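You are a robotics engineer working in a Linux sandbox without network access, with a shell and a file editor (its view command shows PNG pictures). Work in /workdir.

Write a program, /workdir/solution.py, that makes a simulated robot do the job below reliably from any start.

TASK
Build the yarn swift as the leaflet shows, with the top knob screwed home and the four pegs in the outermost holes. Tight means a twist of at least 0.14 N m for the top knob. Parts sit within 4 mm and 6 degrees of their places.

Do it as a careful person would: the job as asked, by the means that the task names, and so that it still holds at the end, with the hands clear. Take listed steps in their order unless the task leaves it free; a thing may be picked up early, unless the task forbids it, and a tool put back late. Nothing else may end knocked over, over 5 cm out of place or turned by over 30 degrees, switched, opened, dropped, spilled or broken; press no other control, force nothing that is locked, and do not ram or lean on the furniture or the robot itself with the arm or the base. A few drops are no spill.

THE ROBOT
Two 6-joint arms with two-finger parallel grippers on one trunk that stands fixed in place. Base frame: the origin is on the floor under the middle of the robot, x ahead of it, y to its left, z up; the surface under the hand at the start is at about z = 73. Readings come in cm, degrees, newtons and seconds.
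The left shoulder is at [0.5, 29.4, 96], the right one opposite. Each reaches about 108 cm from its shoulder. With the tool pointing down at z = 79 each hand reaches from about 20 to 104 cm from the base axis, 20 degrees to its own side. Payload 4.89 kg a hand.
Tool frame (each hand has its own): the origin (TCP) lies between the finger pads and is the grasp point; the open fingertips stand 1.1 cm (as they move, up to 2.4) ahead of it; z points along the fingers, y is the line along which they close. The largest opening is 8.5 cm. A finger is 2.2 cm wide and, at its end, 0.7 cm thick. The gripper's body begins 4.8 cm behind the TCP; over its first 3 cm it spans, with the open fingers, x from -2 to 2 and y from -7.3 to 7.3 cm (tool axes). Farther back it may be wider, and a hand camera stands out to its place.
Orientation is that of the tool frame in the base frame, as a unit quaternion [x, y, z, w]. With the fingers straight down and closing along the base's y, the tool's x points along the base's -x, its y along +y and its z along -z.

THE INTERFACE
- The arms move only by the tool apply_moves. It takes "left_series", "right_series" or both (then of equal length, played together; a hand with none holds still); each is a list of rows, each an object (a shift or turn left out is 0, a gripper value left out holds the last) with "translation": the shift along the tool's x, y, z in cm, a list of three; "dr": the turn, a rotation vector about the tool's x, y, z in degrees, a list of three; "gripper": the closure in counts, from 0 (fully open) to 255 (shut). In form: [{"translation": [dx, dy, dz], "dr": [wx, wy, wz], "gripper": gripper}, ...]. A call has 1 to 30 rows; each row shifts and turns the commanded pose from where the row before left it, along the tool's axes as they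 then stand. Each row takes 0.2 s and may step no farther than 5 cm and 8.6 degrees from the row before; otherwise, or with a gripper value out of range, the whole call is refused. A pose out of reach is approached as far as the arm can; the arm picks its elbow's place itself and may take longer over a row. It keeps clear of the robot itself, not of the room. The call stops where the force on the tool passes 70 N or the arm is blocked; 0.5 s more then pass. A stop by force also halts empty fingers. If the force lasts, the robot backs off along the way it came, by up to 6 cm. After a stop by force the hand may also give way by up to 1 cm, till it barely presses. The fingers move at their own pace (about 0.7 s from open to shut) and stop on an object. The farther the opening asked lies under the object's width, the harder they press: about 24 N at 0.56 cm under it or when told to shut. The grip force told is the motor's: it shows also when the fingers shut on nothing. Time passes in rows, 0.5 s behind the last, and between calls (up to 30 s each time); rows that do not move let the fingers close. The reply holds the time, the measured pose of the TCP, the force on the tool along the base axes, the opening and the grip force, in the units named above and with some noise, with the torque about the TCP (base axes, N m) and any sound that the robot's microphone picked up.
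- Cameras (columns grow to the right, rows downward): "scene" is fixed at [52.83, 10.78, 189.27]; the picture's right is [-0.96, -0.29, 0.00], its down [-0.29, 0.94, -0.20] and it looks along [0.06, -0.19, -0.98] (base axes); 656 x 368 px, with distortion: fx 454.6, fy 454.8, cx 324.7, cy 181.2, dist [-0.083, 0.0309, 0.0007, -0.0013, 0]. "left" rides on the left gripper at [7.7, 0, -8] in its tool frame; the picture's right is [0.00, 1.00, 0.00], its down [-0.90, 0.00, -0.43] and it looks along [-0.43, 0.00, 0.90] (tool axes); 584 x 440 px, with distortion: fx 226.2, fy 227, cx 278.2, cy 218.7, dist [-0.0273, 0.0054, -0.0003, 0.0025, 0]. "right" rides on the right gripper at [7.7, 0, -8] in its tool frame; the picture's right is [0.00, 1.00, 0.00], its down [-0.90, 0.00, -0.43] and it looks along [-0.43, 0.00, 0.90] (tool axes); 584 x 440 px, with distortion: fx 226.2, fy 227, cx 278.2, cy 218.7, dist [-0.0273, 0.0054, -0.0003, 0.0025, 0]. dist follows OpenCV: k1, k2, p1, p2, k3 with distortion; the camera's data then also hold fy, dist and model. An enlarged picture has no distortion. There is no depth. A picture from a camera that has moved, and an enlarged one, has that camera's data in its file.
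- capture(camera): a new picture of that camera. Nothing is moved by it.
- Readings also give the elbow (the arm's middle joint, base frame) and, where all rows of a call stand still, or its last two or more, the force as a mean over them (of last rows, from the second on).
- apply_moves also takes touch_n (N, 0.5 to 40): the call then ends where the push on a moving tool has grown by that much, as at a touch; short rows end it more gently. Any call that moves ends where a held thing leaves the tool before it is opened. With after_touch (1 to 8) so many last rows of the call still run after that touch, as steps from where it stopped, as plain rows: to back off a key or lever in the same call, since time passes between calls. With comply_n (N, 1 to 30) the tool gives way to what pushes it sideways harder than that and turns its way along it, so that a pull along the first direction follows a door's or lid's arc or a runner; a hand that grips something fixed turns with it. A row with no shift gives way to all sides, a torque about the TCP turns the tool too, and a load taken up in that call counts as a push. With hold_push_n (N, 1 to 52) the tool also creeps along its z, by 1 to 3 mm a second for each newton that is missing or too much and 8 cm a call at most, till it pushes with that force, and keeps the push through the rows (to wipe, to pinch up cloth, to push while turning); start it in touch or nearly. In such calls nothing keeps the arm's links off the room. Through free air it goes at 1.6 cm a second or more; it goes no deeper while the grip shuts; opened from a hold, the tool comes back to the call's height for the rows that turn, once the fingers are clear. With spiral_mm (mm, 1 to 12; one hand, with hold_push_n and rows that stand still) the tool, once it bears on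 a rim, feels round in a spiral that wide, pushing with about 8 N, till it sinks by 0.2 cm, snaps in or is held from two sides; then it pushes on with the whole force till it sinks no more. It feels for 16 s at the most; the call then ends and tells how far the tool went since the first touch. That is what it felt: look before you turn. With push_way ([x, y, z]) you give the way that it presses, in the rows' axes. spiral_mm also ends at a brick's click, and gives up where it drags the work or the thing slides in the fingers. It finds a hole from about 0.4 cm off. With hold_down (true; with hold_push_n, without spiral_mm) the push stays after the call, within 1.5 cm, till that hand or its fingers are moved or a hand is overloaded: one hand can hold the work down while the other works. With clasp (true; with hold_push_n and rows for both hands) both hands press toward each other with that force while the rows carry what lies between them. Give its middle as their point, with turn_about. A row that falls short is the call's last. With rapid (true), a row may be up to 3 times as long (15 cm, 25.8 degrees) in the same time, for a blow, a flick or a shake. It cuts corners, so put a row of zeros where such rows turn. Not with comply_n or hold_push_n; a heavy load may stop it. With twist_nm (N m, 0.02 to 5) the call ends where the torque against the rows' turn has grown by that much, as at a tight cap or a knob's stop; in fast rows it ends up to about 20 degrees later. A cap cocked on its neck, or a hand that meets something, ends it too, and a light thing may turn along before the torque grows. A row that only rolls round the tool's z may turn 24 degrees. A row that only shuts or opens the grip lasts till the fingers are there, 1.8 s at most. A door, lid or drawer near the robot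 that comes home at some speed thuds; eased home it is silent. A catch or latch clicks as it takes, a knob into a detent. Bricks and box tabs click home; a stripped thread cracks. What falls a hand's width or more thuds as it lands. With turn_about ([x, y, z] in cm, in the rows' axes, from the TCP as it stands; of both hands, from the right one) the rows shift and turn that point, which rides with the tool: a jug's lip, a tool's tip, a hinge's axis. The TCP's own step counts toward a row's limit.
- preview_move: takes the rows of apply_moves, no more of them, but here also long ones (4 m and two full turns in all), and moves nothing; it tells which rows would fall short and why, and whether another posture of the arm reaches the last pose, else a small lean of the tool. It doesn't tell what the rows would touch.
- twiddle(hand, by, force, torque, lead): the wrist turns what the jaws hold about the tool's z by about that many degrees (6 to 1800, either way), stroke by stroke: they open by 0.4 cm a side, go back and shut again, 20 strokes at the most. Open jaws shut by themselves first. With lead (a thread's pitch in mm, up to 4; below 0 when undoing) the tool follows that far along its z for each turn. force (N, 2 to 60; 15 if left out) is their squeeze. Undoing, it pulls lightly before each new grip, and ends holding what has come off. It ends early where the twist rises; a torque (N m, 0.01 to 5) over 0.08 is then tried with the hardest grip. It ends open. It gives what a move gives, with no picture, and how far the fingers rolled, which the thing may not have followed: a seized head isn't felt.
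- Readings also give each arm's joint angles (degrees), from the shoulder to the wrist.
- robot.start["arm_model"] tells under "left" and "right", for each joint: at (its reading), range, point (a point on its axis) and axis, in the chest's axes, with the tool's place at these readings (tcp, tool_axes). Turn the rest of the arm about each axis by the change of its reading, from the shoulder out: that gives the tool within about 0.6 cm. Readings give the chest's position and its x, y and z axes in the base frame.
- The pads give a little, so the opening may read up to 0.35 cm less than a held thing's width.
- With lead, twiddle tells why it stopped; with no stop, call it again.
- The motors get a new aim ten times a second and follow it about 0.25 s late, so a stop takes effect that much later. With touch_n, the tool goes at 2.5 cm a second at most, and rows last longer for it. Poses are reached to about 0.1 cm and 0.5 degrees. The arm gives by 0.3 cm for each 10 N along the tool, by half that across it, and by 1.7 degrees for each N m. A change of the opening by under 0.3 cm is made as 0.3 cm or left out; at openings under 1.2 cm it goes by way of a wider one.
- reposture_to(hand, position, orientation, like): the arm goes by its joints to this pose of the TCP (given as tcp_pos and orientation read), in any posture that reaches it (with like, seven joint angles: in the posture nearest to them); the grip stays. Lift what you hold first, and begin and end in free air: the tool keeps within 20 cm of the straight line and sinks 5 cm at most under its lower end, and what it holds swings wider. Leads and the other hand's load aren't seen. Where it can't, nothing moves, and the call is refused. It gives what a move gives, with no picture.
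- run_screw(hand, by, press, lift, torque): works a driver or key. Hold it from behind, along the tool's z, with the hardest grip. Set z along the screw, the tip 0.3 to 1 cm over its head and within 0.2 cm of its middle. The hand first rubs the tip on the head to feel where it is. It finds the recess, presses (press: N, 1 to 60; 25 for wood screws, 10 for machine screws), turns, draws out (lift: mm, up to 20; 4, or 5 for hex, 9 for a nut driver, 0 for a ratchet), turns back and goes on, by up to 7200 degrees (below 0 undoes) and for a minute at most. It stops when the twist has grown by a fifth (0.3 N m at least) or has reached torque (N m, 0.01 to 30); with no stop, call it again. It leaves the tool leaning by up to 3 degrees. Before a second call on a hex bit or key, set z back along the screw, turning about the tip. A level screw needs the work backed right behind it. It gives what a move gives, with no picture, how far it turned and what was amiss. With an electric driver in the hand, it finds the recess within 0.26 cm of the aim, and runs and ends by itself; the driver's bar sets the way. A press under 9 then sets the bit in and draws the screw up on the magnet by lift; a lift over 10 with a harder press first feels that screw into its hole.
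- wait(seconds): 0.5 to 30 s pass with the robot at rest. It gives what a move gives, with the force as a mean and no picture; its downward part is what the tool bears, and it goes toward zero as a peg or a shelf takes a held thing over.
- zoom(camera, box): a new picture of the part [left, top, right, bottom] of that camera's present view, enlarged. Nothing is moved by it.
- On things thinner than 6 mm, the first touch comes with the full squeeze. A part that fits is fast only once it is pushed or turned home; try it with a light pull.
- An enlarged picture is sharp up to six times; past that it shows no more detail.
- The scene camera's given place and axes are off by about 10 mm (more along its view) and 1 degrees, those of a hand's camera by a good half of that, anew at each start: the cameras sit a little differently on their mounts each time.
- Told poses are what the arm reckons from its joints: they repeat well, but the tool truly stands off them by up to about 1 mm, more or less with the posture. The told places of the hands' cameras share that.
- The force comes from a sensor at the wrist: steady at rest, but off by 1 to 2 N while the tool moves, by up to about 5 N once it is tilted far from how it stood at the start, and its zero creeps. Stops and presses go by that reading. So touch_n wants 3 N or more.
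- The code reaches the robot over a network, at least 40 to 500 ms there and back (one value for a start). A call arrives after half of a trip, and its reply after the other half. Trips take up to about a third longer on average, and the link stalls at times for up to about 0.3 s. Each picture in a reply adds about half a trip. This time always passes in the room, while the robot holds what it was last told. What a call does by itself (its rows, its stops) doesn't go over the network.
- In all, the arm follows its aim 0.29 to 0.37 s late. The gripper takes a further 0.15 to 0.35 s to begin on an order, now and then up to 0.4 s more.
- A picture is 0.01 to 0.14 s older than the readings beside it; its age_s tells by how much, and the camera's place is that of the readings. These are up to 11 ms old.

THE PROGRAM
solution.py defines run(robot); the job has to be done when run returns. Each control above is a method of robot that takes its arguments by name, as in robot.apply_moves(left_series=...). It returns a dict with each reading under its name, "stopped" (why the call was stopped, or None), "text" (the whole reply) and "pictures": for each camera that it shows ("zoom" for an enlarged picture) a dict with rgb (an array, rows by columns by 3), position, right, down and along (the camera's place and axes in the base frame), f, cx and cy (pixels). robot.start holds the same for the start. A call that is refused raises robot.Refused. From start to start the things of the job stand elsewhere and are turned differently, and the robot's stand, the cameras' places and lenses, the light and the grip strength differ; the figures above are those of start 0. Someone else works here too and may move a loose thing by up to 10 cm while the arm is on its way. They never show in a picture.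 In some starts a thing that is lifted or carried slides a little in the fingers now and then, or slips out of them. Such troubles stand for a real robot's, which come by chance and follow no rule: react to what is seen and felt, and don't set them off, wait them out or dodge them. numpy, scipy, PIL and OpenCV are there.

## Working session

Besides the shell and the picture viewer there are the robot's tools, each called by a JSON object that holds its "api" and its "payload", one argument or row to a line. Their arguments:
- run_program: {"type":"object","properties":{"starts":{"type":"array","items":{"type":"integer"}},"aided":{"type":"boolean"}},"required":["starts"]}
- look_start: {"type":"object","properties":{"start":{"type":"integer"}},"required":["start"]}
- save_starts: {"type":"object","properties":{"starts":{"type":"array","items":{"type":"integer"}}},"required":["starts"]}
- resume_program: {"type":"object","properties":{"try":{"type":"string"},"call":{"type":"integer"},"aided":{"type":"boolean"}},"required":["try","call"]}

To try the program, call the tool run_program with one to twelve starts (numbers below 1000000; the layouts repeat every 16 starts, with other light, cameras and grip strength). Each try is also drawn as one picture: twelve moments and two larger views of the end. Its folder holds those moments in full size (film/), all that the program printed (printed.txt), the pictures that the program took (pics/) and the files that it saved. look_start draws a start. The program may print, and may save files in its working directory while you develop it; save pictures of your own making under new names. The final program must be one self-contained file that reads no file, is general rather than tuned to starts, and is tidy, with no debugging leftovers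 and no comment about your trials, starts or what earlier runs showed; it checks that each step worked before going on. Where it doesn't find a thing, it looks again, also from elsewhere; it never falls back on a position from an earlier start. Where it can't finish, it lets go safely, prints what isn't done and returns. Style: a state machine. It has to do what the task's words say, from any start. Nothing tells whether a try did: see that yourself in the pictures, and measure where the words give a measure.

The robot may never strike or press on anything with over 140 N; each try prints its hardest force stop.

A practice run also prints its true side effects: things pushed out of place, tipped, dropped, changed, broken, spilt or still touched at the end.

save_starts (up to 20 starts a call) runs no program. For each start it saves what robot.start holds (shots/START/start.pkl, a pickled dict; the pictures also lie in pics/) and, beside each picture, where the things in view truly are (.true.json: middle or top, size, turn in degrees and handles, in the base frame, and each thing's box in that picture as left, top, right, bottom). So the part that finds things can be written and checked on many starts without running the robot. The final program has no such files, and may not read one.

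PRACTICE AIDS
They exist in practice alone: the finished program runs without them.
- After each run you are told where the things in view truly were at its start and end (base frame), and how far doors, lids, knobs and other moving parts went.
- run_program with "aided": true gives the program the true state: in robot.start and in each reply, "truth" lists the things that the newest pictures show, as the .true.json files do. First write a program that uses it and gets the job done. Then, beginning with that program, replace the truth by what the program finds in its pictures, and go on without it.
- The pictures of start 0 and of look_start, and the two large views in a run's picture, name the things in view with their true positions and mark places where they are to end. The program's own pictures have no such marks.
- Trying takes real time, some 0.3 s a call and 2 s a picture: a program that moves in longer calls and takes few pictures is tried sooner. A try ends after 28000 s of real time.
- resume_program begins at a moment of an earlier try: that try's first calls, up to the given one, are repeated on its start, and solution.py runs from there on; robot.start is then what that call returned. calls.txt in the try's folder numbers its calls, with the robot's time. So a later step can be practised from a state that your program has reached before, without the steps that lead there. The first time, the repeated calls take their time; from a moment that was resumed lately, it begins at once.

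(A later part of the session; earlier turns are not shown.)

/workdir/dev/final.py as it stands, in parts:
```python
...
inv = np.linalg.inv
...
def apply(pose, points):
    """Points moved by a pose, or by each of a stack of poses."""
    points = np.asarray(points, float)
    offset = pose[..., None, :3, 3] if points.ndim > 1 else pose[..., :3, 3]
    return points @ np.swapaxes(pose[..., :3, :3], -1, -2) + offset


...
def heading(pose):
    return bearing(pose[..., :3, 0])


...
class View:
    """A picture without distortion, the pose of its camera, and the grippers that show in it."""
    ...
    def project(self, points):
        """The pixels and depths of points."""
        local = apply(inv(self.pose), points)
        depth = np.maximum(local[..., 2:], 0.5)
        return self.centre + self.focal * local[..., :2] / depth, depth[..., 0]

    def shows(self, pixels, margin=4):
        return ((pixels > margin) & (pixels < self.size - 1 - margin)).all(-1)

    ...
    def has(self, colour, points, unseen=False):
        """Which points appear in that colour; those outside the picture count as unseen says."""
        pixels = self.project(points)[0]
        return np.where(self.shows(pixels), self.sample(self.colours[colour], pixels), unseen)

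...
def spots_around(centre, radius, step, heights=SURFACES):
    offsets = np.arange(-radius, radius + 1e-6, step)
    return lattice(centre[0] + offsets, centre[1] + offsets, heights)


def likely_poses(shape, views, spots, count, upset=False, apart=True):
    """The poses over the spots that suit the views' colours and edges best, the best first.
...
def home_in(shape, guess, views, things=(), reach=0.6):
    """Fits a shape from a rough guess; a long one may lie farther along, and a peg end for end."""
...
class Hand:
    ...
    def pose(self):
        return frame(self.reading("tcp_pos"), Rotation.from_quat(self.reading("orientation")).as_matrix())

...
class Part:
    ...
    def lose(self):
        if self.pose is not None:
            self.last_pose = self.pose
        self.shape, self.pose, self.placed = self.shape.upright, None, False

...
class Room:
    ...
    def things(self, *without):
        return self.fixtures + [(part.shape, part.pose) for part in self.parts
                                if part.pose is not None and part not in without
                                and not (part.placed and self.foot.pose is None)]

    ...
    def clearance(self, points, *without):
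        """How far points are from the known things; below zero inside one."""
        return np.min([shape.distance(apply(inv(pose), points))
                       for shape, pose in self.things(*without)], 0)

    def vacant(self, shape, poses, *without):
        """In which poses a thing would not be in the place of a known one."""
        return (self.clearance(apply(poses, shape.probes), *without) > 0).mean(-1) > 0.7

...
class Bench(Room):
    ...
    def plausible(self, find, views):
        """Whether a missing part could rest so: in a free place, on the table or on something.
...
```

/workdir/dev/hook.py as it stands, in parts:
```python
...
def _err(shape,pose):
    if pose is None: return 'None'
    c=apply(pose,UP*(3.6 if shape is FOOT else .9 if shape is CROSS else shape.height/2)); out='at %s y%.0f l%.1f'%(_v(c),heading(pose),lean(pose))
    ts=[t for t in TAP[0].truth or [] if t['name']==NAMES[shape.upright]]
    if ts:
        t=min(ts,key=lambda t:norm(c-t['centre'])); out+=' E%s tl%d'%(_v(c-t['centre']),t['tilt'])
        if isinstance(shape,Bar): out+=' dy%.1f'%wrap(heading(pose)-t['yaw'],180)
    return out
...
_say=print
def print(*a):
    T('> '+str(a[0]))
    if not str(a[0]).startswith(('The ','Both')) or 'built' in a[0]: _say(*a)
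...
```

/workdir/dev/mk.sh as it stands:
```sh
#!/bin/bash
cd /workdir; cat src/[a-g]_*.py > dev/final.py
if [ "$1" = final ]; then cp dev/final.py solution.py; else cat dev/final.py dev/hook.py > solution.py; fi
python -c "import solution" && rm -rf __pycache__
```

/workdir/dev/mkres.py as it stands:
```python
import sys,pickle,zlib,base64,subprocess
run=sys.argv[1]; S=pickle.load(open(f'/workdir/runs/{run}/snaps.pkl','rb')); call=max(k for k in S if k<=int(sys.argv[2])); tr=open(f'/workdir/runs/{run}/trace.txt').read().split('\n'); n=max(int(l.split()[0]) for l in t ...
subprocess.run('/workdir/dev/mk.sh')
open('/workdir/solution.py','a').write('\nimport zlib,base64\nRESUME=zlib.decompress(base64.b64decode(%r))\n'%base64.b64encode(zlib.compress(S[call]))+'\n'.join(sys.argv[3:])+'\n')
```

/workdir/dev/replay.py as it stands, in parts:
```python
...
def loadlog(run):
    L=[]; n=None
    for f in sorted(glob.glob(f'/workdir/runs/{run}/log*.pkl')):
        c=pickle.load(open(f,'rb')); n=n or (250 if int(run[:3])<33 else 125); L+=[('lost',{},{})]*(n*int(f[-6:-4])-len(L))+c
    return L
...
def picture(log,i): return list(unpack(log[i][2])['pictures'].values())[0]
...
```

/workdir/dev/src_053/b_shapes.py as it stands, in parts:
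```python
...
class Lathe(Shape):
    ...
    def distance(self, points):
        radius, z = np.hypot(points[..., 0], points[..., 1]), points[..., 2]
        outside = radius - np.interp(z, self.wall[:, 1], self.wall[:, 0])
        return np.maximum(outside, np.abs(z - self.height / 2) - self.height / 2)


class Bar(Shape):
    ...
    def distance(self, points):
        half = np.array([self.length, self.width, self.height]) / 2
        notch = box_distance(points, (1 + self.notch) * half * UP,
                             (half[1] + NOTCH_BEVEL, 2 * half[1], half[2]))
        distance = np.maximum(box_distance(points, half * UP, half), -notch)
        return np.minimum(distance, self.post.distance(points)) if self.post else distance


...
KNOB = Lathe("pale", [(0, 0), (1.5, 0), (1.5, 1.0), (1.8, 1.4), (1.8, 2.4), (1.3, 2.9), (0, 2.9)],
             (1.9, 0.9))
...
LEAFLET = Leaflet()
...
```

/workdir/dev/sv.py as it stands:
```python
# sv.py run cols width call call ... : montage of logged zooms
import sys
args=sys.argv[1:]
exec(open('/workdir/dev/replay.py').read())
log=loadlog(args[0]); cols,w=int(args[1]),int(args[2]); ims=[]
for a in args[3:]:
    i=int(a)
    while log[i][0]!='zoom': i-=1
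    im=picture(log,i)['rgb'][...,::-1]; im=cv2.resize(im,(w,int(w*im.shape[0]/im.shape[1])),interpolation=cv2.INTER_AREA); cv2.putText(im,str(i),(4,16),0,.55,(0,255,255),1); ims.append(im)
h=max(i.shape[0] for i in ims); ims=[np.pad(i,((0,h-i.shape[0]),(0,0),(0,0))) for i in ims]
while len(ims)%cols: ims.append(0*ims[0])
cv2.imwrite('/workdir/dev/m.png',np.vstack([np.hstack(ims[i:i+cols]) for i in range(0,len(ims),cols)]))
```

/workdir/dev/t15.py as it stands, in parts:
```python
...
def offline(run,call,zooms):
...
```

```bash
cd /workdir && python dev/sv.py 054_start209 3 420 1090 1099 1100 1102 1103 1106; cat dev/clean.py; sed -n 1,400p src/c_vision.py
```

```text
exec(open('/workdir/dev/t15.py').read().split("if __name__")[0])
import json
def cpic(run,n):
    f=glob.glob(f'/workdir/runs/{run}/pics/{n:03d}_zoom.json')[0]; p=json.load(open(f)); p['rgb']=cv2.imread(f[:-4]+'png')[...,::-1].copy(); return p
def tool_of(p): return View(p).pose@inv(CAMERA)
# ---------------------------------------------------------------- pictures

GREEN = (-0.19, 0.16)


class View:
    """A picture without distortion, the pose of its camera, and the grippers that show in it."""

    def __init__(self, picture, mount=np.eye(4), blockers=()):
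        axes = np.column_stack([picture[name] for name in ("right", "down", "along")])
        self.pose = frame(picture["position"], Rotation.from_matrix(axes).as_matrix()) @ mount
        self.focal = picture["f"]
        self.centre = np.array([picture["cx"], picture["cy"]])
        self.size = np.array(picture["rgb"].shape[1::-1])
        self.blockers = list(blockers)
        self.tones = np.log(cv2.GaussianBlur(picture["rgb"].astype(np.float32), (0, 0), 0.9) + 12)

    def remounted(self, correction):
        view = copy(self)
        view.pose = self.pose @ correction
        return view

    def project(self, points):
        """The pixels and depths of points."""
        local = apply(inv(self.pose), points)
        depth = np.maximum(local[..., 2:], 0.5)
        return self.centre + self.focal * local[..., :2] / depth, depth[..., 0]

    def shows(self, pixels, margin=4):
        return ((pixels > margin) & (pixels < self.size - 1 - margin)).all(-1)

    def sample(self, image, pixels):
        whole = np.clip(np.rint(pixels), 0, self.size - 1).astype(int)
        return image[whole[..., 1], whole[..., 0]]

    def edge_pixels(self, points, ways):
        """Where points on edges appear, the edges' normals there, and the cm per pixel."""
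        pixels, depth = self.project(points)
        along = unit(self.project(points + 0.01 * ways)[0] - pixels)
        return pixels, along[..., ::-1] * [1, -1], depth / self.focal

    def hides(self, points, things):
        """Which points lie behind one of the things or behind a gripper."""
        rays = self.pose[:3, 3] - points
        lengths, ways = norm(rays, axis=1) - 3, unit(rays)
        hidden = np.zeros(len(points), bool)
        for limit, group in ((-0.03, things), (0.1, self.blockers)):
            for shape, pose in group:
                starts, local_ways = apply(inv(pose), points), ways @ pose[:3, :3]
                index = np.flatnonzero(~hidden)
                travel = np.full(len(index), 0.15)
                for _ in range(24):
                    distance = shape.distance(starts[index] + local_ways[index] * travel[:, None])
                    hidden[index[distance < limit]] = True
                    travel = travel + np.maximum(distance, 0.2)
                    going = (distance >= limit) & (travel < lengths[index])
                    index, travel = index[going], travel[going]
                    if len(index) == 0:
                        break
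        return hidden

    @cached_property
    def colours(self):
        """A mask for each colour, judged against the table's green to undo the colour cast."""
        hue = -np.diff(self.tones, axis=2)
        table = hue[(hue[..., 1] - hue[..., 0] > 0.22) & (hue[..., 0] < -0.04) & (hue[..., 1] > 0)]
        red, yellow = np.moveaxis(hue - (np.median(table, 0) if len(table) > 2000 else GREEN), 2, 0)
        paper = (red > 0.1) & (red < 0.3) & (yellow < 0.05)
        light = self.tones.mean(2)
        ink = cv2.morphologyEx(light, cv2.MORPH_BLACKHAT, np.ones((9, 9), np.uint8)) > 0.15
        return {"green": (red < 0.09) & (np.abs(yellow) < 0.11),
                "red": red > 0.44,
                "pale": (red > 0.2) & (red < 0.52) & (yellow > 0.05) & (yellow < 0.4),
                "brass": (red > 0.2) & (red < 0.5) & (yellow > 0.36),
                "paper": paper,
                "print": (cv2.blur(1.0 * ink, (15, 15)) > 0.05) & (cv2.blur(1.0 * paper, (15, 15)) > 0.3)}

    def has(self, colour, points, unseen=False):
        """Which points appear in that colour; those outside the picture count as unseen says."""
        pixels = self.project(points)[0]
        return np.where(self.shows(pixels), self.sample(self.colours[colour], pixels), unseen)

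    @cached_property
    def crisp_edges(self):
        """Per pixel, the doubled direction of a sharp edge; soft shadows count for little."""
        dx, dy = (cv2.Sobel(self.tones, -1, *order, scale=1 / 8) for order in ((1, 0), (0, 1)))
        strength = np.sqrt((dx * dx + dy * dy).sum(2))
        scale = strength ** 2 + (1.5 * cv2.blur(strength, (13, 13))) ** 2 + 0.012 ** 2
        return np.dstack([(dx * dx - dy * dy).sum(2) / scale, 2 * (dx * dy).sum(2) / scale])

    def nearest_edges(self, pixels, normals, reach):
        """The offset along each normal, in pixels, of the likeliest edge, and its clearness."""
        offsets = np.arange(-int(reach) - 7, int(reach) + 8)
        across = pixels[:, None] + normals[:, None] * offsets[:, None]
        along = (normals[:, ::-1] * [1, -1])[:, None]
        profile = np.mean([cv2.remap(self.tones, (across + k * along).astype(np.float32), None,
                                     cv2.INTER_LINEAR, borderMode=cv2.BORDER_REPLICATE)
                           for k in (-3, -1.5, 0, 1.5, 3)], 0)
        slope = norm(np.gradient(profile, axis=1), axis=2)
        ridge = slope - cv2.blur(slope, (11, 1))
        before, here, after = slope[:, 5:-7], slope[:, 6:-6], slope[:, 7:-5]
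        clear = np.maximum(ridge[:, 6:-6] - 0.002, 0) * (here >= before) * (here > after)
        clear /= clear + 0.006
        best = np.argmax(clear * np.exp(-(offsets[6:-6] / reach) ** 2), 1)
        before, here, after, clear = (v[np.arange(len(best)), best] for v in (before, here, after, clear))
        nudge = 0.5 * (before - after) / np.minimum(before - 2 * here + after, -1e-6)
        return offsets[6:-6][best] + np.clip(nudge, -0.5, 0.5), clear


# ---------------------------------------------------------------- fitting shapes to pictures

# How far a guess may be off, along and about the shape's own axes.
FREE = (2.0, 2.0, 2.0, 20.0, 20.0, 20.0)
FLAT = (2.0, 2.0, 0.5, 0.1, 0.1, 20.0)
ROCKING = (2.0, 2.0, 0.05, 1.0, 3.0, 10.0)
PINCHED = (1.0, 0.3, 1.0, 0.5, 10.0, 0.5)
SNUG = (0.1, 0.1, 0.1, 1.0, 1.0, 1.0)
# The quality of a fit that confirms a known pose, and of one that stands by itself.
FAIR, GOOD = 0.4, 0.5


@dataclass
class Fit:
    """A shape's pose; marks tells for each view which edge points were sought and how they matched."""
    shape: Shape
    pose: np.ndarray
    mount: np.ndarray = field(default_factory=frame)
    marks: list = field(default_factory=list)

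    @property
    def quality(self):
        return agreement(match for _, match in self.marks)

    @property
    def likeness(self):
        """The quality, with weight on the edges that tell the shape from things like it."""
        return (self.quality + agreement(match[self.shape.telling(own)] for own, match in self.marks)) / 2


def agreement(matches):
    """The share of edge points that match; few points count for less."""
    matches = np.concatenate([[], *matches])
    return matches.sum() / (len(matches) + 10)


def small_move(step):
    return frame(step[:3], Rotation.from_rotvec(step[3:]).as_matrix())


def visible_edges(shape, pose, view, things):
    edges = shape.fine
    index = np.flatnonzero(edges.facing(apply(inv(pose), view.pose[:3, 3])))
    index = index[view.shows(view.project(apply(pose, edges.point[index]))[0])]
    return index[~view.hides(apply(pose, edges.point[index]), [(shape, pose), *things])]


def fit(shape, guess, views, things=(), spread=FREE, reach=0.4, calibrate=False):
    """Moves a shape from a guess until its edges lie on those of the views.

    Edges are sought as far as reach at first, and the things may hide some.
    With calibrate, the views' common camera mount is corrected as well.
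    """
    middle = shift(z=shape.height / 2)
    stiffness = 1 / np.square([*spread[:3], *np.radians(spread[3:]),
                               *[1.0 if calibrate else 1e-5] * 3, *[0.02 if calibrate else 1e-6] * 3])
    result, total = Fit(shape, guess), np.zeros(12)
    for round_, shrink in enumerate((1, 1, 0.7, 0.5, 0.35, 0.25, 0.15, 0.1, 0.0, 0.0)):
        if round_ % 3 == 0:
            indices = [visible_edges(shape, result.pose, view, things) for view in views]
        matrix, target = np.diag(stiffness), -stiffness * total
        result.marks = []
        for view, index in zip(views, indices):
            if len(index) == 0:
                continue
            own = shape.fine.point[index]
            points = apply(result.pose, own)
            pixels, normals, size = view.edge_pixels(points, shape.fine.way[index] @ result.pose[:3, :3].T)
            span = max(reach * shrink / np.median(size), 0.05 / np.median(size), 2.5)
            offset, clear = view.nearest_edges(pixels, normals, span)
            local = apply(inv(view.pose), points)
            slope = np.column_stack([normals, -(normals * local[:, :2]).sum(1) / local[:, 2]])
            own_slope = slope @ view.pose[:3, :3].T @ result.pose[:3, :3]
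            jacobian = np.hstack([own_slope, np.cross(own - middle[:3, 3], own_slope),
                                  -slope, -np.cross(local, slope)])
            weight = clear / (1 + (2.5 * offset / span) ** 2) / (0.03 + size) ** 2
            weight *= min(1, 80 / len(index))
            matrix += jacobian.T @ (weight[:, None] * jacobian)
            target += jacobian.T @ (weight * offset * size)
            result.marks.append((own, clear * np.exp(-0.5 * (offset / (0.7 + 0.02 / size)) ** 2)))
        step = np.linalg.solve(matrix, target)
        total += step
        result.pose = result.pose @ middle @ small_move(step[:6]) @ inv(middle)
        if calibrate:
            result.mount = result.mount @ small_move(step[6:])
            views = [view.remounted(small_move(step[6:])) for view in views]
    return result


def fit_mount(guess, views):
    """Improves a fit together with its correction of the views' common camera mount."""
    for reach in (1.2, 1.2, 0.4):
        mount = guess.mount
        guess = fit(guess.shape, guess.pose, [view.remounted(mount) for view in views], (), FREE, reach, True)
        guess.mount = mount @ guess.mount
    return guess


def best_fit(fits):
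    return max(fits, key=lambda result: result.likeness, default=Fit(None, None))


# ---------------------------------------------------------------- finding shapes in pictures

SURFACES = [TABLE, TABLE + 0.8, TABLE + 1.6]
SWIFT_TOPS = [TABLE + 2.2, TABLE + 6.6]


def edge_scores(shape, poses, view, blur):
    """For each pose, how well the view's edges, blurred by so many cm, follow the shape's."""
    edges = shape.coarse
    sigma = max(1.0, blur * view.focal / np.median(view.project(poses[:, :3, 3])[1]))
    evidence = cv2.GaussianBlur(view.crisp_edges, (0, 0), min(sigma, 30)) * sigma
    scores = []
    for chunk in np.array_split(poses, len(poses) // 1500 + 1):
        eyes = np.einsum("nji,nj->ni", chunk[:, :3, :3], view.pose[:3, 3] - chunk[:, :3, 3])
        owner, index = np.nonzero(edges.facing(eyes))
        axes = chunk[owner, :3, :3]
        points = np.einsum("nij,nj->ni", axes, edges.point[index]) + chunk[owner, :3, 3]
        pixels, normals, _ = view.edge_pixels(points, np.einsum("nij,nj->ni", axes, edges.way[index]))
        (nx, ny), (a, b) = normals.T, view.sample(evidence, pixels).T
        value = np.minimum(a * (nx * nx - ny * ny) + b * 2 * nx * ny, 0.8) * view.shows(pixels)
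        scores.append(np.bincount(owner, value, len(chunk)) / (np.bincount(owner, None, len(chunk)) + 1))
    return np.concatenate(scores)


def likeliest(shape, poses, views, blur):
    return poses[np.argmax(sum(edge_scores(shape, poses, view, blur) for view in views))]


def tipped(shape, angle, height):
    return shift(z=height) @ turn("y", angle) @ shift(z=-shape.height / 2)


def lying(shape):
    """The pose of a turned part on its side."""
    if shape is PEG:
        return tipped(shape, 88, 0.85)
    return tipped(shape, 76 if shape is KNOB else 90, shape.radius)


def stances(shape, upset):
    """The ways in which a shape may rest on a surface; with upset, those after a fall as well."""
    def around(count, angle=360):
        return turn("z", np.linspace(0, angle, count, endpoint=False))

    ways = [around(60, 180) if isinstance(shape, Bar) else around(1)]
    if upset and isinstance(shape, Bar):
        ways += [around(120) @ shift(z=rise) @ turn("y", np.degrees(rise / shape.radius))
                 for rise in (1.2, 2.4, 4.4, 6.4)]
        ways += [around(120) @ shift(z=rise) @ rolled(shape, 1).roll for rise in (0, 1.6)]
    elif upset and shape is PEG:
        ways += [around(60) @ lying(shape), around(60) @ tipped(shape, 78, 1.8),
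                 around(60) @ tipped(shape, 102, 2.0)]
    elif upset:
        ways += [around(8) @ tipped(shape, 22, shape.height / 2 + 0.3), around(16) @ lying(shape)]
    if upset and shape is KNOB:
        ways += [around(1) @ tipped(shape, 180, shape.height / 2)]
    return np.vstack(ways)


def spots_around(centre, radius, step, heights=SURFACES):
    offsets = np.arange(-radius, radius + 1e-6, step)
    return lattice(centre[0] + offsets, centre[1] + offsets, heights)


def likely_poses(shape, views, spots, count, upset=False, apart=True):
    """The poses over the spots that suit the views' colours and edges best, the best first.

    They differ in place or, if they need not lie apart, in stance.
    """
    def coloured(probes):
        """Which sets of probes show in the shape's colour, unless an arm of the swift covers them."""
        colours = {shape.colour, "red"} if upset else {shape.colour}
        votes = sum(np.any([view.has(colour, probes, True) for colour in colours], 0).mean(1) > 0.6
                    for view in views)
        seen = sum(view.has(shape.colour, probes).mean(1) for view in views)
        return (votes >= min(len(views), 2)) & (seen > 0.6 * max(len(views) - 1, 1))

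    def candidates(way):
        """Poses in one stance; along a long thing that has fallen, few are needed."""
        some = spots
        if upset and shape.extent > 5:
            along = way[:3, 0 if isinstance(shape, Bar) else 2] * [1, 1, 0]
            some = spots[(spots @ along) % (6.4 * shape.blur) < 1.6 * shape.blur]
        return frame(some[coloured(some[:, None] + apply(way, shape.probes))]) @ way

    poses = np.vstack([candidates(way) for way in stances(shape, upset)])
    if len(poses) == 0:
        return []
    scores = sum(edge_scores(shape, poses, view, shape.blur) for view in views)
    middles, axes = apply(poses, shape.height / 2 * UP), poses[:, :3, 2]
    best = []
    while len(best) < count and scores.max() > 0:
        index = np.argmax(scores)
        best.append(poses[index])
        near = norm(middles - middles[index], axis=1) < min(shape.radius, 3.0) + 0.7
        scores[near & (apart | (axes @ axes[index] > 0.95))] = 0
    return best


def perches(seat):
    """Poses in which a bar that has missed its seat may lie on the tip of the axle."""
    y, z, *angles = lattice(np.arange(-1, 1.1, 0.5), np.arange(0.8, 2.9, 0.5),
                            np.arange(-4, 5, 2), np.arange(-20, 21, 2), (-20, 0, 20)).T
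    axes = Rotation.from_euler("ZYX", np.transpose(angles), degrees=True).as_matrix()
    return seat @ frame(np.column_stack([0 * y, y, z]), axes)


def likely_rolls(bar, pose, views):
    """For each eighth of a turn about its length, the likeliest pose of a bar close to a pose."""
    middle = shift(z=bar.height / 2)
    y, z, roll = lattice(*[np.arange(-2.4, 2.5, 0.4)] * 2, (-15, 0, 15)).T
    poses = pose @ middle @ frame(np.column_stack([0 * y, y, z])) @ turn("x", roll)
    return [likeliest(bar, poses @ turn("x", angle) @ inv(middle), views, 0.3)
            for angle in range(0, 360, 45)]


def home_in(shape, guess, views, things=(), reach=0.6):
    """Fits a shape from a rough guess; a long one may lie farther along, and a peg end for end."""
    pose = fit(shape, guess, views, things, reach=reach).pose
    slides = np.arange(-0.6 * shape.extent, 0.6 * shape.extent, 0.15)
    if isinstance(shape, Bar):
        rows = [pose @ frame(np.outer(slides, (1, 0, 0)))]
    elif shape is PEG and lean(pose) > 20:
        rows = [end @ frame(np.outer(slides, UP)) for end in (pose, pose @ tipped(PEG, 180, PEG.height / 2))]
    else:
        rows = [pose[None]]
    return best_fit(fit(shape, likeliest(shape, row, views, 0.12), views, things, reach=reach / 2)
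                    for row in rows)


def find_leaflet(views, spots):
    """The pose of the printed sheet that stands on one of the spots and faces the robot."""
    places, yaws = lattice(np.arange(len(spots)), np.arange(-60, 61, 4)).T
    spots = spots[places.astype(int)]
    poses = level(spots, bearing(spots) - 90 + yaws)
    tests = (("paper", LEAFLET.margin), ("green", LEAFLET.surround), ("print", LEAFLET.print))
    scores = np.array([np.prod([view.has(colour, apply(poses, points)).mean(1)
                                for colour, points in tests], 0) for view in views])
    best = np.argmax((scores ** 2).sum(0))
    if scores[:, best].max() < 0.2:
        raise Setback("the leaflet is not to be seen")
    view = views[np.argmax(scores[:, best])]
    return levelled(fit(LEAFLET, poses[best], [view], spread=(4, 4, 1, 1, 1, 10), reach=3).pose)
```

View /workdir/dev/m.png

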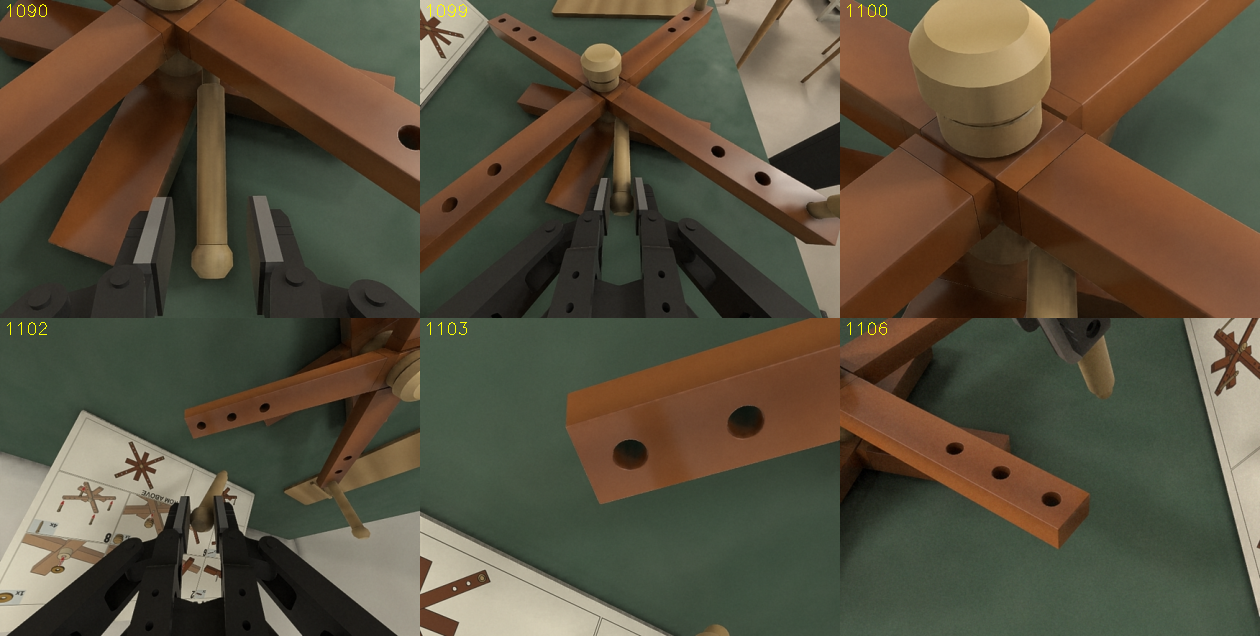

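```bash
cd /workdir && python dev/mkres.py 054_start209 1076 PAT=8; sed -n '/^ 4[3-9][0-9] /,$p' runs/054_start211/trace.txt | cut -c1-170 | head -40
```

```text
call 1076
 430   973   refit knob q0.75 at [52.02 -18.61 75.30] y-4 l0.3 E[0.02 -0.01 0.10] tl0
 435   982    apply r z77.06 F[0.9, -0.9, -0.3] w5.19 
 440   991   took knob right ang [-150.09 0.50 0.10] w3.55
 443   994   hold knob q0.72 at [52.03 -18.61 79.22] y-150 l0.2 E[0.03 -0.01 -0.08] tl0 in [-0.06 -0.03 3.35]
 443   994 PICK knob -> PLACE
 443   994   DROP knob at [52.03 -18.61 77.77]
 445  1005  ! place: the knob slipped out of the fingers
 445  1005 > Setback in place: the knob slipped out of the fingers.
 445  1005 RECOVER knob -> CHOOSE
 452  1020   refit foot q0.70 at [65.70 18.13 76.86] y140 l0.1 E[0.00 -0.07 0.06] tl0 dy0.1
 452  1020  ! inspect: the knob is not on the swift
 573  1689  ! search: the knob was not found
 573  1689 > Setback in search: the knob was not found.
 573  1689 RECOVER knob -> CHOOSE
 579  1716   refit foot q0.67 at [65.69 18.14 76.89] y140 l0.1 E[-0.01 -0.06 0.09] tl0 dy0.1
 579  1716  ! inspect: the knob is not on the swift
 675  2280  ! identify: the right camera can't get a view
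 675  2280 > While searching: the right camera can't get a view.
 694  2371  ! search: the knob was not found
 694  2371 > Setback in search: the knob was not found.
 694  2371 RECOVER knob -> CHOOSE
 700  2395   refit foot q0.73 at [65.71 18.13 76.85] y140 l0.1 E[0.01 -0.07 0.05] tl0 dy0.1
 700  2395  ! inspect: the knob is not on the swift
 803  2984  ! identify: the right camera can't get a view
 803  2984 > While searching: the right camera can't get a view.
 822  3071  ! search: the knob was not found
 822  3071 > Setback in search: the knob was not found.
 823  3091 > Not done: knob, peg in the lower arm, peg in the lower arm, peg in the upper arm, peg in the upper arm.
 823  3091 FINISH knob -> DONE
 823  3091 > t 3091 calls 824 cpu 1229
```

{"api": "resume_program", "payload": {
  "try": "054_start209",
  "call": 1076,
  "aided": true
}}

```text
start 209: the program ran to its end; ended at 2895 s after 168 calls; force stops 0; side effects: none; picture: runs/056_start209/film.png
truly, at the start (base frame, cm): swift foot middle [73.2, 18.2, 76.8], turned -14.0 degrees; cross foot middle [69.5, -16.2, 74.9], turned 0.0 degrees; spacer middle [52.9, -18.4, 74.7], turned -20.0 degrees; brass washer middle [67.5, -21.5, 74.9], turned -90.0 degrees; swift arm middle [70.1, 38.3, 75.5], turned 1.0 degrees; swift arm middle [75.0, 46.8, 75.5], turned 0.0 degrees; yarn peg middle [57.0, -27.0, 79.7], turned -90.0 degrees; yarn peg middle [63.0, -27.0, 79.7], turned -90.0 degrees; yarn peg middle [69.0, -27.0, 79.7], turned -90.0 degrees; yarn peg middle [75.0, -27.0, 79.7], turned -90.0 degrees; top knob middle [85.4, -26.7, 75.2], turned 46.0 degrees; parts board middle [69.5, -22.0, 74.3], turned -90.0 degrees; parts board middle [75.0, 43.5, 73.8], turned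 -90.0 degrees
truly, at the end (base frame, cm): swift foot middle [69.2, 14.3, 76.8], turned -13.0 degrees; cross foot middle [69.2, 14.2, 74.1], turned -103.0 degrees; spacer middle [69.2, 14.3, 76.3], turned -77.0 degrees; brass washer middle [69.2, 14.2, 77.6], turned 158.0 degrees; swift arm middle [69.2, 14.3, 78.7], turned 34.0 degrees; swift arm middle [69.2, 14.3, 78.7], turned -57.0 degrees; yarn peg middle [52.9, 3.5, 83.7], turned -89.0 degrees; yarn peg middle [85.4, 25.1, 83.7], turned -87.0 degrees; yarn peg middle [79.7, -2.1, 83.7], turned -153.0 degrees; yarn peg middle [58.6, 30.7, 83.7], turned -119.0 degrees; top knob middle [69.2, 14.3, 81.1], turned 56.0 degrees
The yarn swift is built.
t 2895 calls 169 cpu 20
```

```bash
cd /workdir && cat dev/t15.py | head -40; cat > dev/v1.py <<'E'
exec(open('/workdir/dev/clean.py').read())
log=loadlog('054_start211')
K=np.array([76.0,-7.5,74.8])
for i in range(445,700):
    n,k,r=log[i]
    if n=='zoom' and 'pictures' in r:
        t=[t for t in r.get('truth') or [] if t['name']=='top knob']
        if t: print(i,k['camera'],t[0].get('box'),t[0]['centre'],t[0]['tilt'],np.round(r['pictures']['zoom']['position']))
E
python dev/v1.py | head -50
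```

```text
exec(open('/workdir/dev/replay.py').read())
def offline(run,call,zooms):
    log=loadlog(run); S=pickle.load(open(f'/workdir/runs/{run}/snaps.pkl','rb')); S=pickle.loads(S[max(k for k in S if k<=call)])
    r=Replay(run); tap=TAP[0]=Tap(r); B=Builder(tap); restore(B,S); b=B.bench; vs=[]
    for i in zooms:
        j=i
        while 'left_tcp_pos' not in log[j][2]: j-=1
        b.link.readings=log[j][2]; h=b.hands[log[i][1]['camera']=='right']; tap.truth=log[i][2].get('truth')
        vs.append(pview(picture(log,i),h.mount,[s for e in b.hands for s in e.solids()]))
    return B,b,vs,log
if __name__=='__main__':
    log=loadlog('015_start13'); z=[i for i in range(456,463) if log[i][0]=='zoom']; print(z)
    for d in (np.eye(4),level((6,-4,0),0)):
        B,b,vs,log=offline('015_start13',440,z[::2]); b.put(b.foot,d@b.foot.pose@turn('z',-20*(d[0,3]>0))); b.foot.lose(); b.look=lambda *a:vs; t=time.time(); b.find_swift(); _say(time.time()-t,TRACE[-2:])
448 left None [76.0, -7.5, 74.8] 78 [ 51.  26. 102.]
449 left None [76.0, -7.5, 74.8] 78 [ 51.  26. 102.]
451 left None [76.0, -7.5, 74.8] 78 [ 66.  35. 102.]
452 left None [76.0, -7.5, 74.8] 78 [ 66.  35. 103.]
454 left None [76.0, -7.5, 74.8] 78 [ 49.  23. 108.]
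456 left None [76.0, -7.5, 74.8] 78 [ 54.  -2. 105.]
458 left None [76.0, -7.5, 74.8] 78 [ 77.  -2. 105.]
460 scene None [76.0, -7.5, 74.8] 78 [ 71.  85. 160.]
461 left None [76.0, -7.5, 74.8] 78 [ 26.  58. 116.]
462 right None [76.0, -7.5, 74.8] 78 [ 26. -58. 116.]
464 left None [76.0, -7.5, 74.8] 78 [ 83.  44. 108.]
466 left None [76.0, -7.5, 74.8] 78 [ 80.  22. 108.]
468 left None [76.0, -7.5, 74.8] 78 [ 81.   7. 100.]
471 right None [76.0, -7.5, 74.8] 78 [ 45. -23. 111.]
473 right None [76.0, -7.5, 74.8] 78 [ 35.  -4. 108.]
475 right None [76.0, -7.5, 74.8] 78 [ 55.   4. 108.]
478 left None [76.0, -7.5, 74.8] 78 [ 37.  12. 111.]
480 left None [76.0, -7.5, 74.8] 78 [ 20.   1. 108.]
482 left None [76.0, -7.5, 74.8] 78 [ 33. -16. 108.]
484 left None [76.0, -7.5, 74.8] 78 [ 93.  38. 110.]
486 left None [76.0, -7.5, 74.8] 78 [ 72.  34. 108.]
488 left None [76.0, -7.5, 74.8] 78 [ 76.  62. 108.]
490 left None [76.0, -7.5, 74.8] 78 [ 76.  10. 111.]
492 left None [76.0, -7.5, 74.8] 78 [ 59.  21. 105.]
494 left None [76.0, -7.5, 74.8] 78 [ 62. -15. 108.]
497 right None [76.0, -7.5, 74.8] 78 [ 29. -29. 111.]
499 right None [76.0, -7.5, 74.8] 78 [ 50. -28. 108.]
501 right None [76.0, -7.5, 74.8] 78 [ 22.  -7. 108.]
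504 left None [76.0, -7.5, 74.8] 78 [ 47.  25. 111.]
506 left None [76.0, -7.5, 74.8] 78 [ 35.   5. 108.]
508 left None [76.0, -7.5, 74.8] 78 [ 59.  -2. 108.]
510 left None [76.0, -7.5, 74.8] 78 [ 76.   8. 111.]
512 left None [76.0, -7.5, 74.8] 78 [ 62.  22. 105.]
514 left None [76.0, -7.5, 74.8] 78 [ 85.  33. 108.]
516 left None [76.0, -7.5, 74.8] 78 [ 58.  43. 111.]
518 left None [76.0, -7.5, 74.8] 78 [ 55.  18. 108.]
520 left None [76.0, -7.5, 74.8] 78 [ 40.  33. 105.]
522 left None [76.0, -7.5, 74.8] 78 [ 20.  10. 111.]
524 left None [76.0, -7.5, 74.8] 78 [ 23. -15. 108.]
526 left None [76.0, -7.5, 74.8] 78 [ 16. -12. 107.]
529 right None [76.0, -7.5, 74.8] 78 [ 50. -36. 111.]
531 right None [76.0, -7.5, 74.8] 78 [ 47. -11. 108.]
533 right None [76.0, -7.5, 74.8] 78 [ 68. -13. 108.]
536 left None [76.0, -7.5, 74.8] 78 [ 56.  14. 111.]
538 left None [76.0, -7.5, 74.8] 78 [ 39.  -2. 108.]
540 left None [76.0, -7.5, 74.8] 78 [ 60. -15. 108.]
542 left None [76.0, -7.5, 74.8] 78 [ 64.  22. 111.]
544 left None [76.0, -7.5, 74.8] 78 [ 41.  21. 108.]
546 left None [76.0, -7.5, 74.8] 78 [ 44.  43. 108.]
549 right None [76.0, -7.5, 74.8] 78 [ 70. -12. 107.]
```

```bash
cd /workdir && python dev/sv.py 054_start211 3 420 460 462 549 551 553 670 672 674 675; cat > dev/v1.py <<'E'
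exec(open('/workdir/dev/clean.py').read())
log=loadlog('054_start211')
K=np.array([76.0,-7.5,74.8])
for i in range(445,700):
    n,k,r=log[i]
    if n=='zoom' and 'pictures' in r:
        v=View(picture(log,i)); p,d=v.project(K)
        if v.shows(p): _say(i,k['camera'],np.round(p),np.round(d),np.round(v.pose[:3,3]),v.has('pale',K+np.random.uniform(-1,1,(50,3))).mean())
E
python dev/v1.py | head -50
```

```text
448 left [197. 312.] 47.0 [ 51.  26. 102.] 0.94
451 left [355. 326.] 50.0 [ 66.  35. 102.] 0.0
454 left [149. 332.] 47.0 [ 49.  23. 108.] 0.98
456 left [27. 66.] 25.0 [ 54.  -2. 105.] 0.98
460 scene [274. 132.] 124.0 [ 71.  85. 160.] 0.38
461 left [ 38. 322.] 59.0 [ 26.  58. 116.] 0.9
462 right [469. 321.] 59.0 [ 26. -58. 116.] 0.96
464 left [ 11. 318.] 45.0 [ 83.  44. 108.] 0.84
471 right [148. 351.] 45.0 [ 45. -23. 111.] 0.7
473 right [404. 342.] 49.0 [ 35.  -4. 108.] 0.0
475 right [533. 112.] 31.0 [ 55.   4. 108.] 0.98
480 left [254. 414.] 60.0 [ 20.   1. 108.] 1.0
488 left [121. 424.] 62.0 [ 76.  62. 108.] 0.0
490 left [367. 263.] 39.0 [ 76.  10. 111.] 0.98
492 left [303. 289.] 44.0 [ 59.  21. 105.] 0.98
494 left [216. 201.] 35.0 [ 62. -15. 108.] 0.92
497 right [ 92. 417.] 51.0 [ 29. -29. 111.] 0.12
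501 right [532. 351.] 50.0 [ 22.  -7. 108.] 1.0
504 left [421. 399.] 49.0 [ 47.  25. 111.] 0.02
506 left [ 75. 309.] 45.0 [ 35.   5. 108.] 0.98
512 left [ 80. 219.] 36.0 [ 62.  22. 105.] 0.8
514 left [244. 361.] 51.0 [ 85.  33. 108.] 0.98
520 left [ 19. 300.] 46.0 [ 40.  33. 105.] 0.92
526 left [ 38. 353.] 51.0 [ 16. -12. 107.] 0.98
529 right [232. 395.] 49.0 [ 50. -36. 111.] 0.02
531 right [543. 173.] 34.0 [ 47. -11. 108.] 1.0
536 left [447. 303.] 42.0 [ 56.  14. 111.] 0.94
538 left [200. 333.] 47.0 [ 39.  -2. 108.] 0.0
540 left [114.  97.] 29.0 [ 60. -15. 108.] 0.88
546 left [233. 420.] 61.0 [ 44.  43. 108.] 1.0
549 right [204. 401.] 30.0 [ 70. -12. 107.] 0.0
552 right [452. 241.] 39.0 [ 60. -40. 100.] 0.9
554 right [458. 104.] 23.0 [ 56. -10.  95.] 0.96
557 left [204. 262.] 40.0 [ 75.  17. 108.] 0.98
559 left [253. 127.] 31.0 [ 69.  -7. 108.] 1.0
561 left [189. 200.] 33.0 [ 57.   9. 100.] 0.88
565 left [306. 414.] 60.0 [ 89.  47. 108.] 1.0
575 left [355. 324.] 49.0 [ 66.  35. 102.] 0.0
578 left [156. 293.] 43.0 [ 50.  22. 103.] 0.9
581 left [148. 332.] 47.0 [ 49.  23. 108.] 1.0
583 left [26. 66.] 25.0 [ 54.  -2. 105.] 0.92
587 scene [274. 132.] 124.0 [ 71.  85. 160.] 0.46
588 left [ 37. 320.] 59.0 [ 26.  58. 116.] 0.9
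589 right [469. 321.] 59.0 [ 26. -58. 116.] 0.9
591 left [ 13. 317.] 46.0 [ 83.  43. 108.] 0.94
598 right [148. 350.] 45.0 [ 45. -23. 111.] 0.66
600 right [65. 15.] 26.0 [ 66. -22. 108.] 0.84
602 right [404. 342.] 49.0 [ 36.  -4. 108.] 0.0
607 left [198. 403.] 58.0 [ 20.  -4. 108.] 0.0
617 left [373. 248.] 38.0 [ 79.   9. 111.] 0.98
```

View /workdir/dev/m.png

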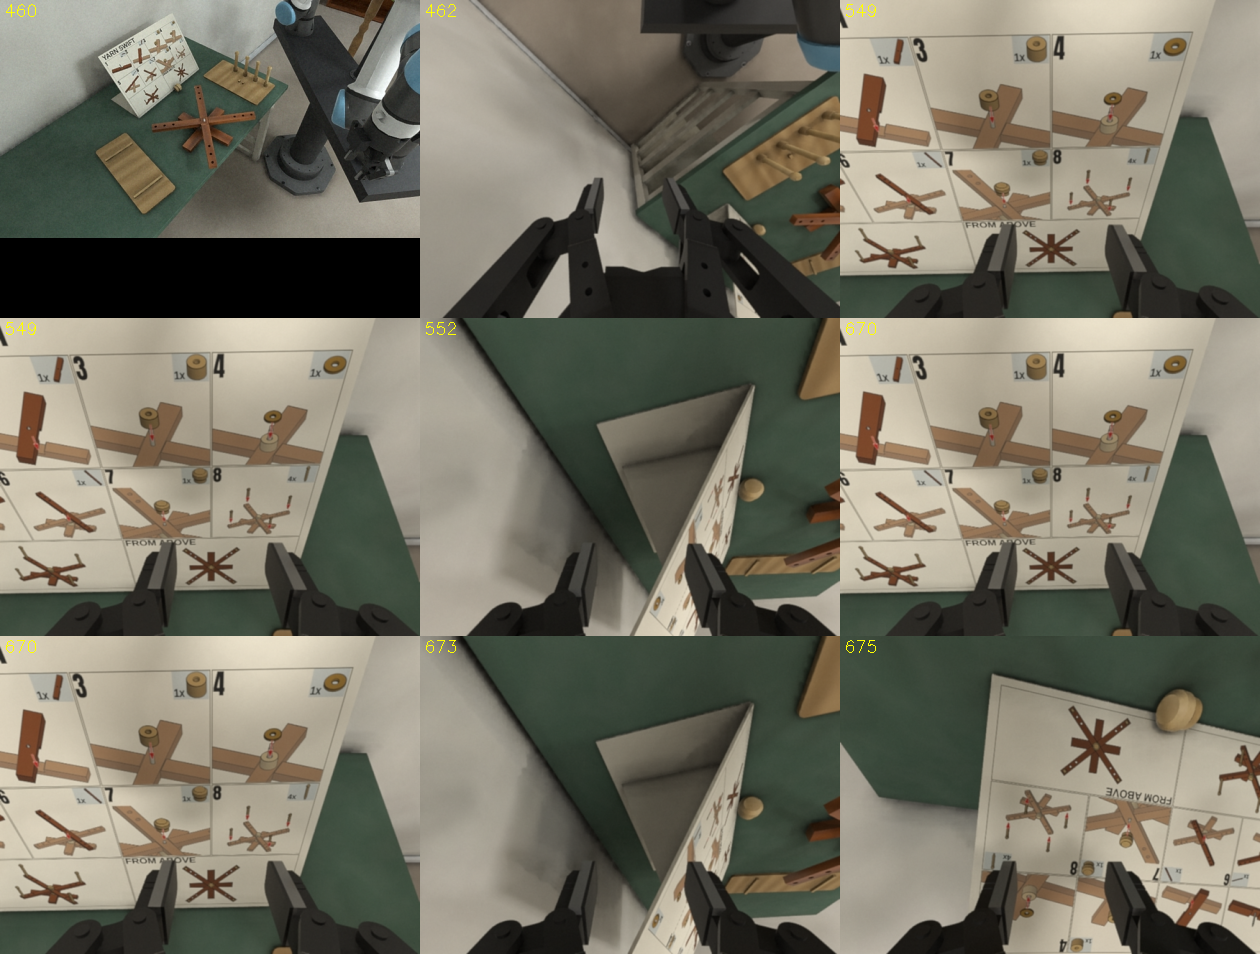

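```bash
cd /workdir && cat src/b_shapes.py | sed -n 150,310p; cat > dev/v2.py <<'E'
exec(open('/workdir/dev/clean.py').read())
B,b,views,log=offline('054_start211',445,[490,492,494])
K=np.array([76.0,-7.5,74.8])
L=b.fixtures[0][1]; _say(L[:3,3],heading(L),apply(inv(L),K),LEAFLET.distance(apply(inv(L),K)), b.clearance(K[None]))
_say([t for t in log[494][2]['truth'] if t['name']=='leaflet'])
b.parts[6].lose()
g=likely_poses(KNOB,views,spots_around(K,3,.4),3,True)
for x in g:
    f=home_in(KNOB,x,views,b.things()); _say(f.likeness,_err(KNOB,f.pose),b.plausible(f,views),b.vacant(KNOB,f.pose))
    f=home_in(KNOB,x,views,[]); _say(' ',f.likeness,_err(KNOB,f.pose),b.plausible(f,views))
E
python dev/v2.py | cut -c1-400
```

```text
                (side + NOTCH_PLAY, top / 2)]
        outline = [(-end, 0), (end, 0), (end, top), *wall, *[(-x, z) for x, z in wall[::-1]],
                   (-end, top)]
        if self.notch < 0:
            outline = [(x, top - z) for x, z in outline[::-1]]
        rows = []
        for (x, z), (x2, z2), before, after, kind in corners(outline):
            before, after = (np.array([n[0], 0, n[1]]) for n in (before, after))
            rows += line((x, -side, z), (x, side, z), before, after, kind, step * 0.6)
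            for y in (-side, side):
                rows += line((x, y, z), (x2, y, z2), after, np.array([0, y / side, 0]), CONVEX, step)
        for x, radius in self.holes:
            upper = top / 2 if x == 0 and self.notch > 0 else top
            lower = top / 2 if x == 0 and self.notch < 0 else 0
            rows += ring(np.array([x, 0, upper]), radius, (0, 1), (0, 1), CONVEX, step / 3)
            rows += ring(np.array([x, 0, lower]), radius, (0, -1), (0, -1), CONVEX, step / 3)
        return rows + (self.post.edge_rows(step / 2) if self.post else [])

    def telling(self, points):
        return np.abs(points[:, 0]) < 2.6

    def distance(self, points):
        half = np.array([self.length, self.width, self.height]) / 2
        notch = box_distance(points, (1 + self.notch) * half * UP,
                             (half[1] + NOTCH_BEVEL, 2 * half[1], half[2]))
        distance = np.maximum(box_distance(points, half * UP, half), -notch)
        return np.minimum(distance, self.post.distance(points)) if self.post else distance


class Rolled(Bar):
    """A bar that has been rolled about its length by quarter turns, reckoned as it then lies."""

    def __init__(self, upright, quarters):
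        sides = (upright.height, upright.width) if quarters % 2 else (upright.width, upright.height)
        super().__init__((upright.length, *sides), upright.notch)
        self.upright, self.quarters = upright, quarters
        self.roll = shift(z=self.height / 2) @ turn("x", 90 * quarters) @ shift(z=-upright.height / 2)

    def edge_rows(self, step):
        return [(apply(self.roll, point), *(np.array(vectors) @ self.roll[:3, :3].T), kind)
                for point, *vectors, kind in self.upright.edge_rows(step)]

    def distance(self, points):
        return self.upright.distance(apply(inv(self.roll), points))


@lru_cache
def rolled(bar, quarters):
    return Rolled(bar, quarters) if quarters else bar


def as_it_lies(shape, pose):
    """The form and pose of a thing; a bar is reckoned from the side that is uppermost."""
    forms = [rolled(shape, quarters) for quarters in range(4 if isinstance(shape, Bar) else 1)]
    return min(((form, pose @ inv(form.roll)) for form in forms), key=lambda each: lean(each[1]))


class Boxes(Shape):
    """Boxes, each (x from, x to, y from, y to, z from, z to), and their mirror images in y."""

    def __init__(self, boxes, spacing=2.5, berth=0.0):
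        self.berth = berth
        spans = np.array(boxes, float).reshape(-1, 3, 2)
        self.centres, self.halves = spans.mean(2), np.ptp(spans, axis=2) / 2
        points = np.vstack([lattice(*[np.linspace(low, high, int((high - low) / spacing) + 2)
                                      for low, high in box]) for box in spans])
        self.hull = np.unique(np.vstack([points, points * [1, -1, 1]]), axis=0)

    def distance(self, points):
        folded = points.copy()
        folded[..., 1] = np.abs(folded[..., 1])
        return np.min([box_distance(folded, *box) for box in zip(self.centres, self.halves)], 0)


class Leaflet(Shape):
    """A sheet that leans back toward y on its stand; the origin is the middle of its lower edge."""

    step, berth = 0.8, 3.0
    radius, height, run, stand = 21.0, 26.5, 13.5, 19.5

    def __init__(self):
        self.rise = np.array([0, self.run, self.height])
        self.face = unit(np.array([0, -self.height, self.run]))
        self.hull = self.sheet(np.linspace(-1, 1, 22), np.linspace(0, 1, 12))
        self.margin = self.sheet(np.linspace(-0.95, 0.95, 9), [0.04])
        self.print = self.sheet(np.linspace(-0.9, 0.9, 10), (0.15, 0.3, 0.45, 0.6))
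        self.surround = np.vstack([lattice(np.linspace(-20, 20, 7), [-1.5], [0]),
                                   lattice((-23, 23), (1, 4), [0])])

    def sheet(self, across, up):
        return np.array([(x * self.radius, 0, 0) + t * self.rise for x, t in product(across, up)])

    def edge_rows(self, step):
        outline = self.sheet((-1, 1), (0, 1))[[0, 1, 3, 2]]
        return [row for start, end in zip(outline, np.roll(outline, 1, 0))
                for row in line(start, end, self.face, self.face, CONVEX, step)]

    def distance(self, points):
        half = np.array([self.radius, self.stand / 2, self.height / 2])
        return np.maximum(box_distance(points, half * [0, 1, 1], half), points @ self.face)


NOTCH_PLAY, NOTCH_BEVEL = 0.04, 0.155
AXLE_TOP, PEG_CIRCLE, TENON = 7.4, 19.5, 1.6
AXLE = Lathe("steel", [(0, 1.0), (0.4, 1.0), (0.4, 6.4), (0.3, 6.5), (0.3, 7.3), (0.22, AXLE_TOP),
                       (0, AXLE_TOP)], soft=(1, 3, 4))
ARM_HOLES = [(0, 0.45)] + [(s * x, 0.54) for s in (-1, 1) for x in (12.5, 16.0, PEG_CIRCLE)]
FOOT = Bar((25, 4, 2.0), notch=1, post=AXLE)
CROSS = Bar((25, 4, 2.0), notch=-1, holes=[(0, 0.45)])
LOWER_ARM = Bar((42, 3, 1.8), notch=1, holes=ARM_HOLES)
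UPPER_ARM = Bar((42, 3, 1.8), notch=-1, holes=ARM_HOLES)
FEET, ARMS = (FOOT, CROSS), (LOWER_ARM, UPPER_ARM)
SPACER = Lathe("pale", [(0.45, 0), (1.7, 0), (1.7, 2.2), (0.57, 2.2), (0.45, 2.1)], (1.4, 0.9))
WASHER = Lathe("brass", [(0.43, 0), (1.57, 0), (1.57, 0.4), (0.55, 0.4), (0.43, 0.3)], (0.2, 0.5))
KNOB = Lathe("pale", [(0, 0), (1.5, 0), (1.5, 1.0), (1.8, 1.4), (1.8, 2.4), (1.3, 2.9), (0, 2.9)],
             (1.9, 0.9))
PEG = Lathe("pale", [(0, 0), (0.4, 0), (0.5, 0.1), (0.5, TENON), (0.75, TENON + 0.01), (0.75, 9.9),
                     (1.0, 10.3), (1.0, 10.9), (0.6, 11.5), (0, 11.5)],
            (10.6, 1.6), shaft=(6.0, 3.5), soft=(6, 7))
COLLAR = Lathe("pale", [(0, 0), (1.05, 0), (1.05, TENON), (0, TENON)])
STAND = Boxes([(-0.7, 0.7, 0.7, 1.5, -0.9, 0)])
SWEEP = Lathe(None, [(0, 4), (7.5, 4), (7.5, 9), (10.5, 10), (10.5, 18), (0, 18)])
LEAFLET = Leaflet()
WALL = Boxes([(0, 40, 0, 300, -100, 200)], spacing=1000, berth=3.0)


def fingertip(opening):
    """How far the fingertips stand ahead of the TCP."""
    return np.sqrt(5.7 ** 2 - (opening / 2 - 0.5) ** 2) - 3.27


@lru_cache
def gripper(opening):
    """The fingers, and the rest of the gripper with its camera, in the tool's frame."""
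    side, tip = opening / 2, fingertip(opening)
    fingers = Boxes([(-1.1, 1.1, side, side + 0.7, tip - 3.75, tip),
                     (-0.75, 0.75, side, side + 1.3, tip - 3.75, tip - 0.6)], spacing=1.2)
    body = Boxes([(-1.6, 1.6, side + 0.1, side + 3.2, tip - 5.6, tip - 3.75),
                  (-1.9, 1.9, side, max(side + 3.2, 6.7), -9.5, tip - 5.6),
                  (-1.9, 1.9, 0, 4, -10, -4.8), (-3.8, 3.8, 0, 3.8, -20, -10),
                  (-5.9, -3, 0, 2, -12.2, -8.3), (6, 10, 0, 1.6, -12, -8.3)])
    return fingers, body


def separation(shape, poses, things):
    """For each of a shape's poses, its least distance from the things, up to a few cm."""
    least = np.full(len(poses), 5.0)
    for other, pose in things:
        local = inv(pose) @ poses
        near = other.distance(local[:, :3, 3]) < shape.extent + other.berth + 5
        if near.any():
            distance = np.minimum(other.distance(apply(local[near], shape.hull)).min(1),
                                  shape.distance(apply(inv(local[near]), other.hull)).min(1))
            least[near] = np.minimum(least[near], distance - other.berth)
    return least


def lowest(shape, poses):
    return apply(poses, shape.hull)[..., 2].min(-1)


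[78.06 -2.91 74.49] -133.37408757521285 [4.75 1.66 0.31] -0.30815976840108306 [-0.31]
[{'name': 'leaflet', 'centre': [86.1, -13.1, 86.3], 'size': [42.0, 19.3, 26.5], 'yaw': -134.0, 'tilt': 0, 'foot_top_z': [73.0, 99.5]}]
0.43452092566902517 at [75.91 -7.78 74.95] y165 l72.6 E[-0.09 -0.28 0.15] tl78 False False
  0.38061656570140917 at [75.98 -7.70 74.80] y126 l28.9 E[-0.02 -0.20 0.00] tl78 False
0.2417647002960465 at [75.08 -5.80 76.65] y100 l19.7 E[-0.92 1.70 1.85] tl78 True True
  0.238522070029524 at [75.29 -6.03 76.44] y92 l25.0 E[-0.71 1.47 1.64] tl78 True
```

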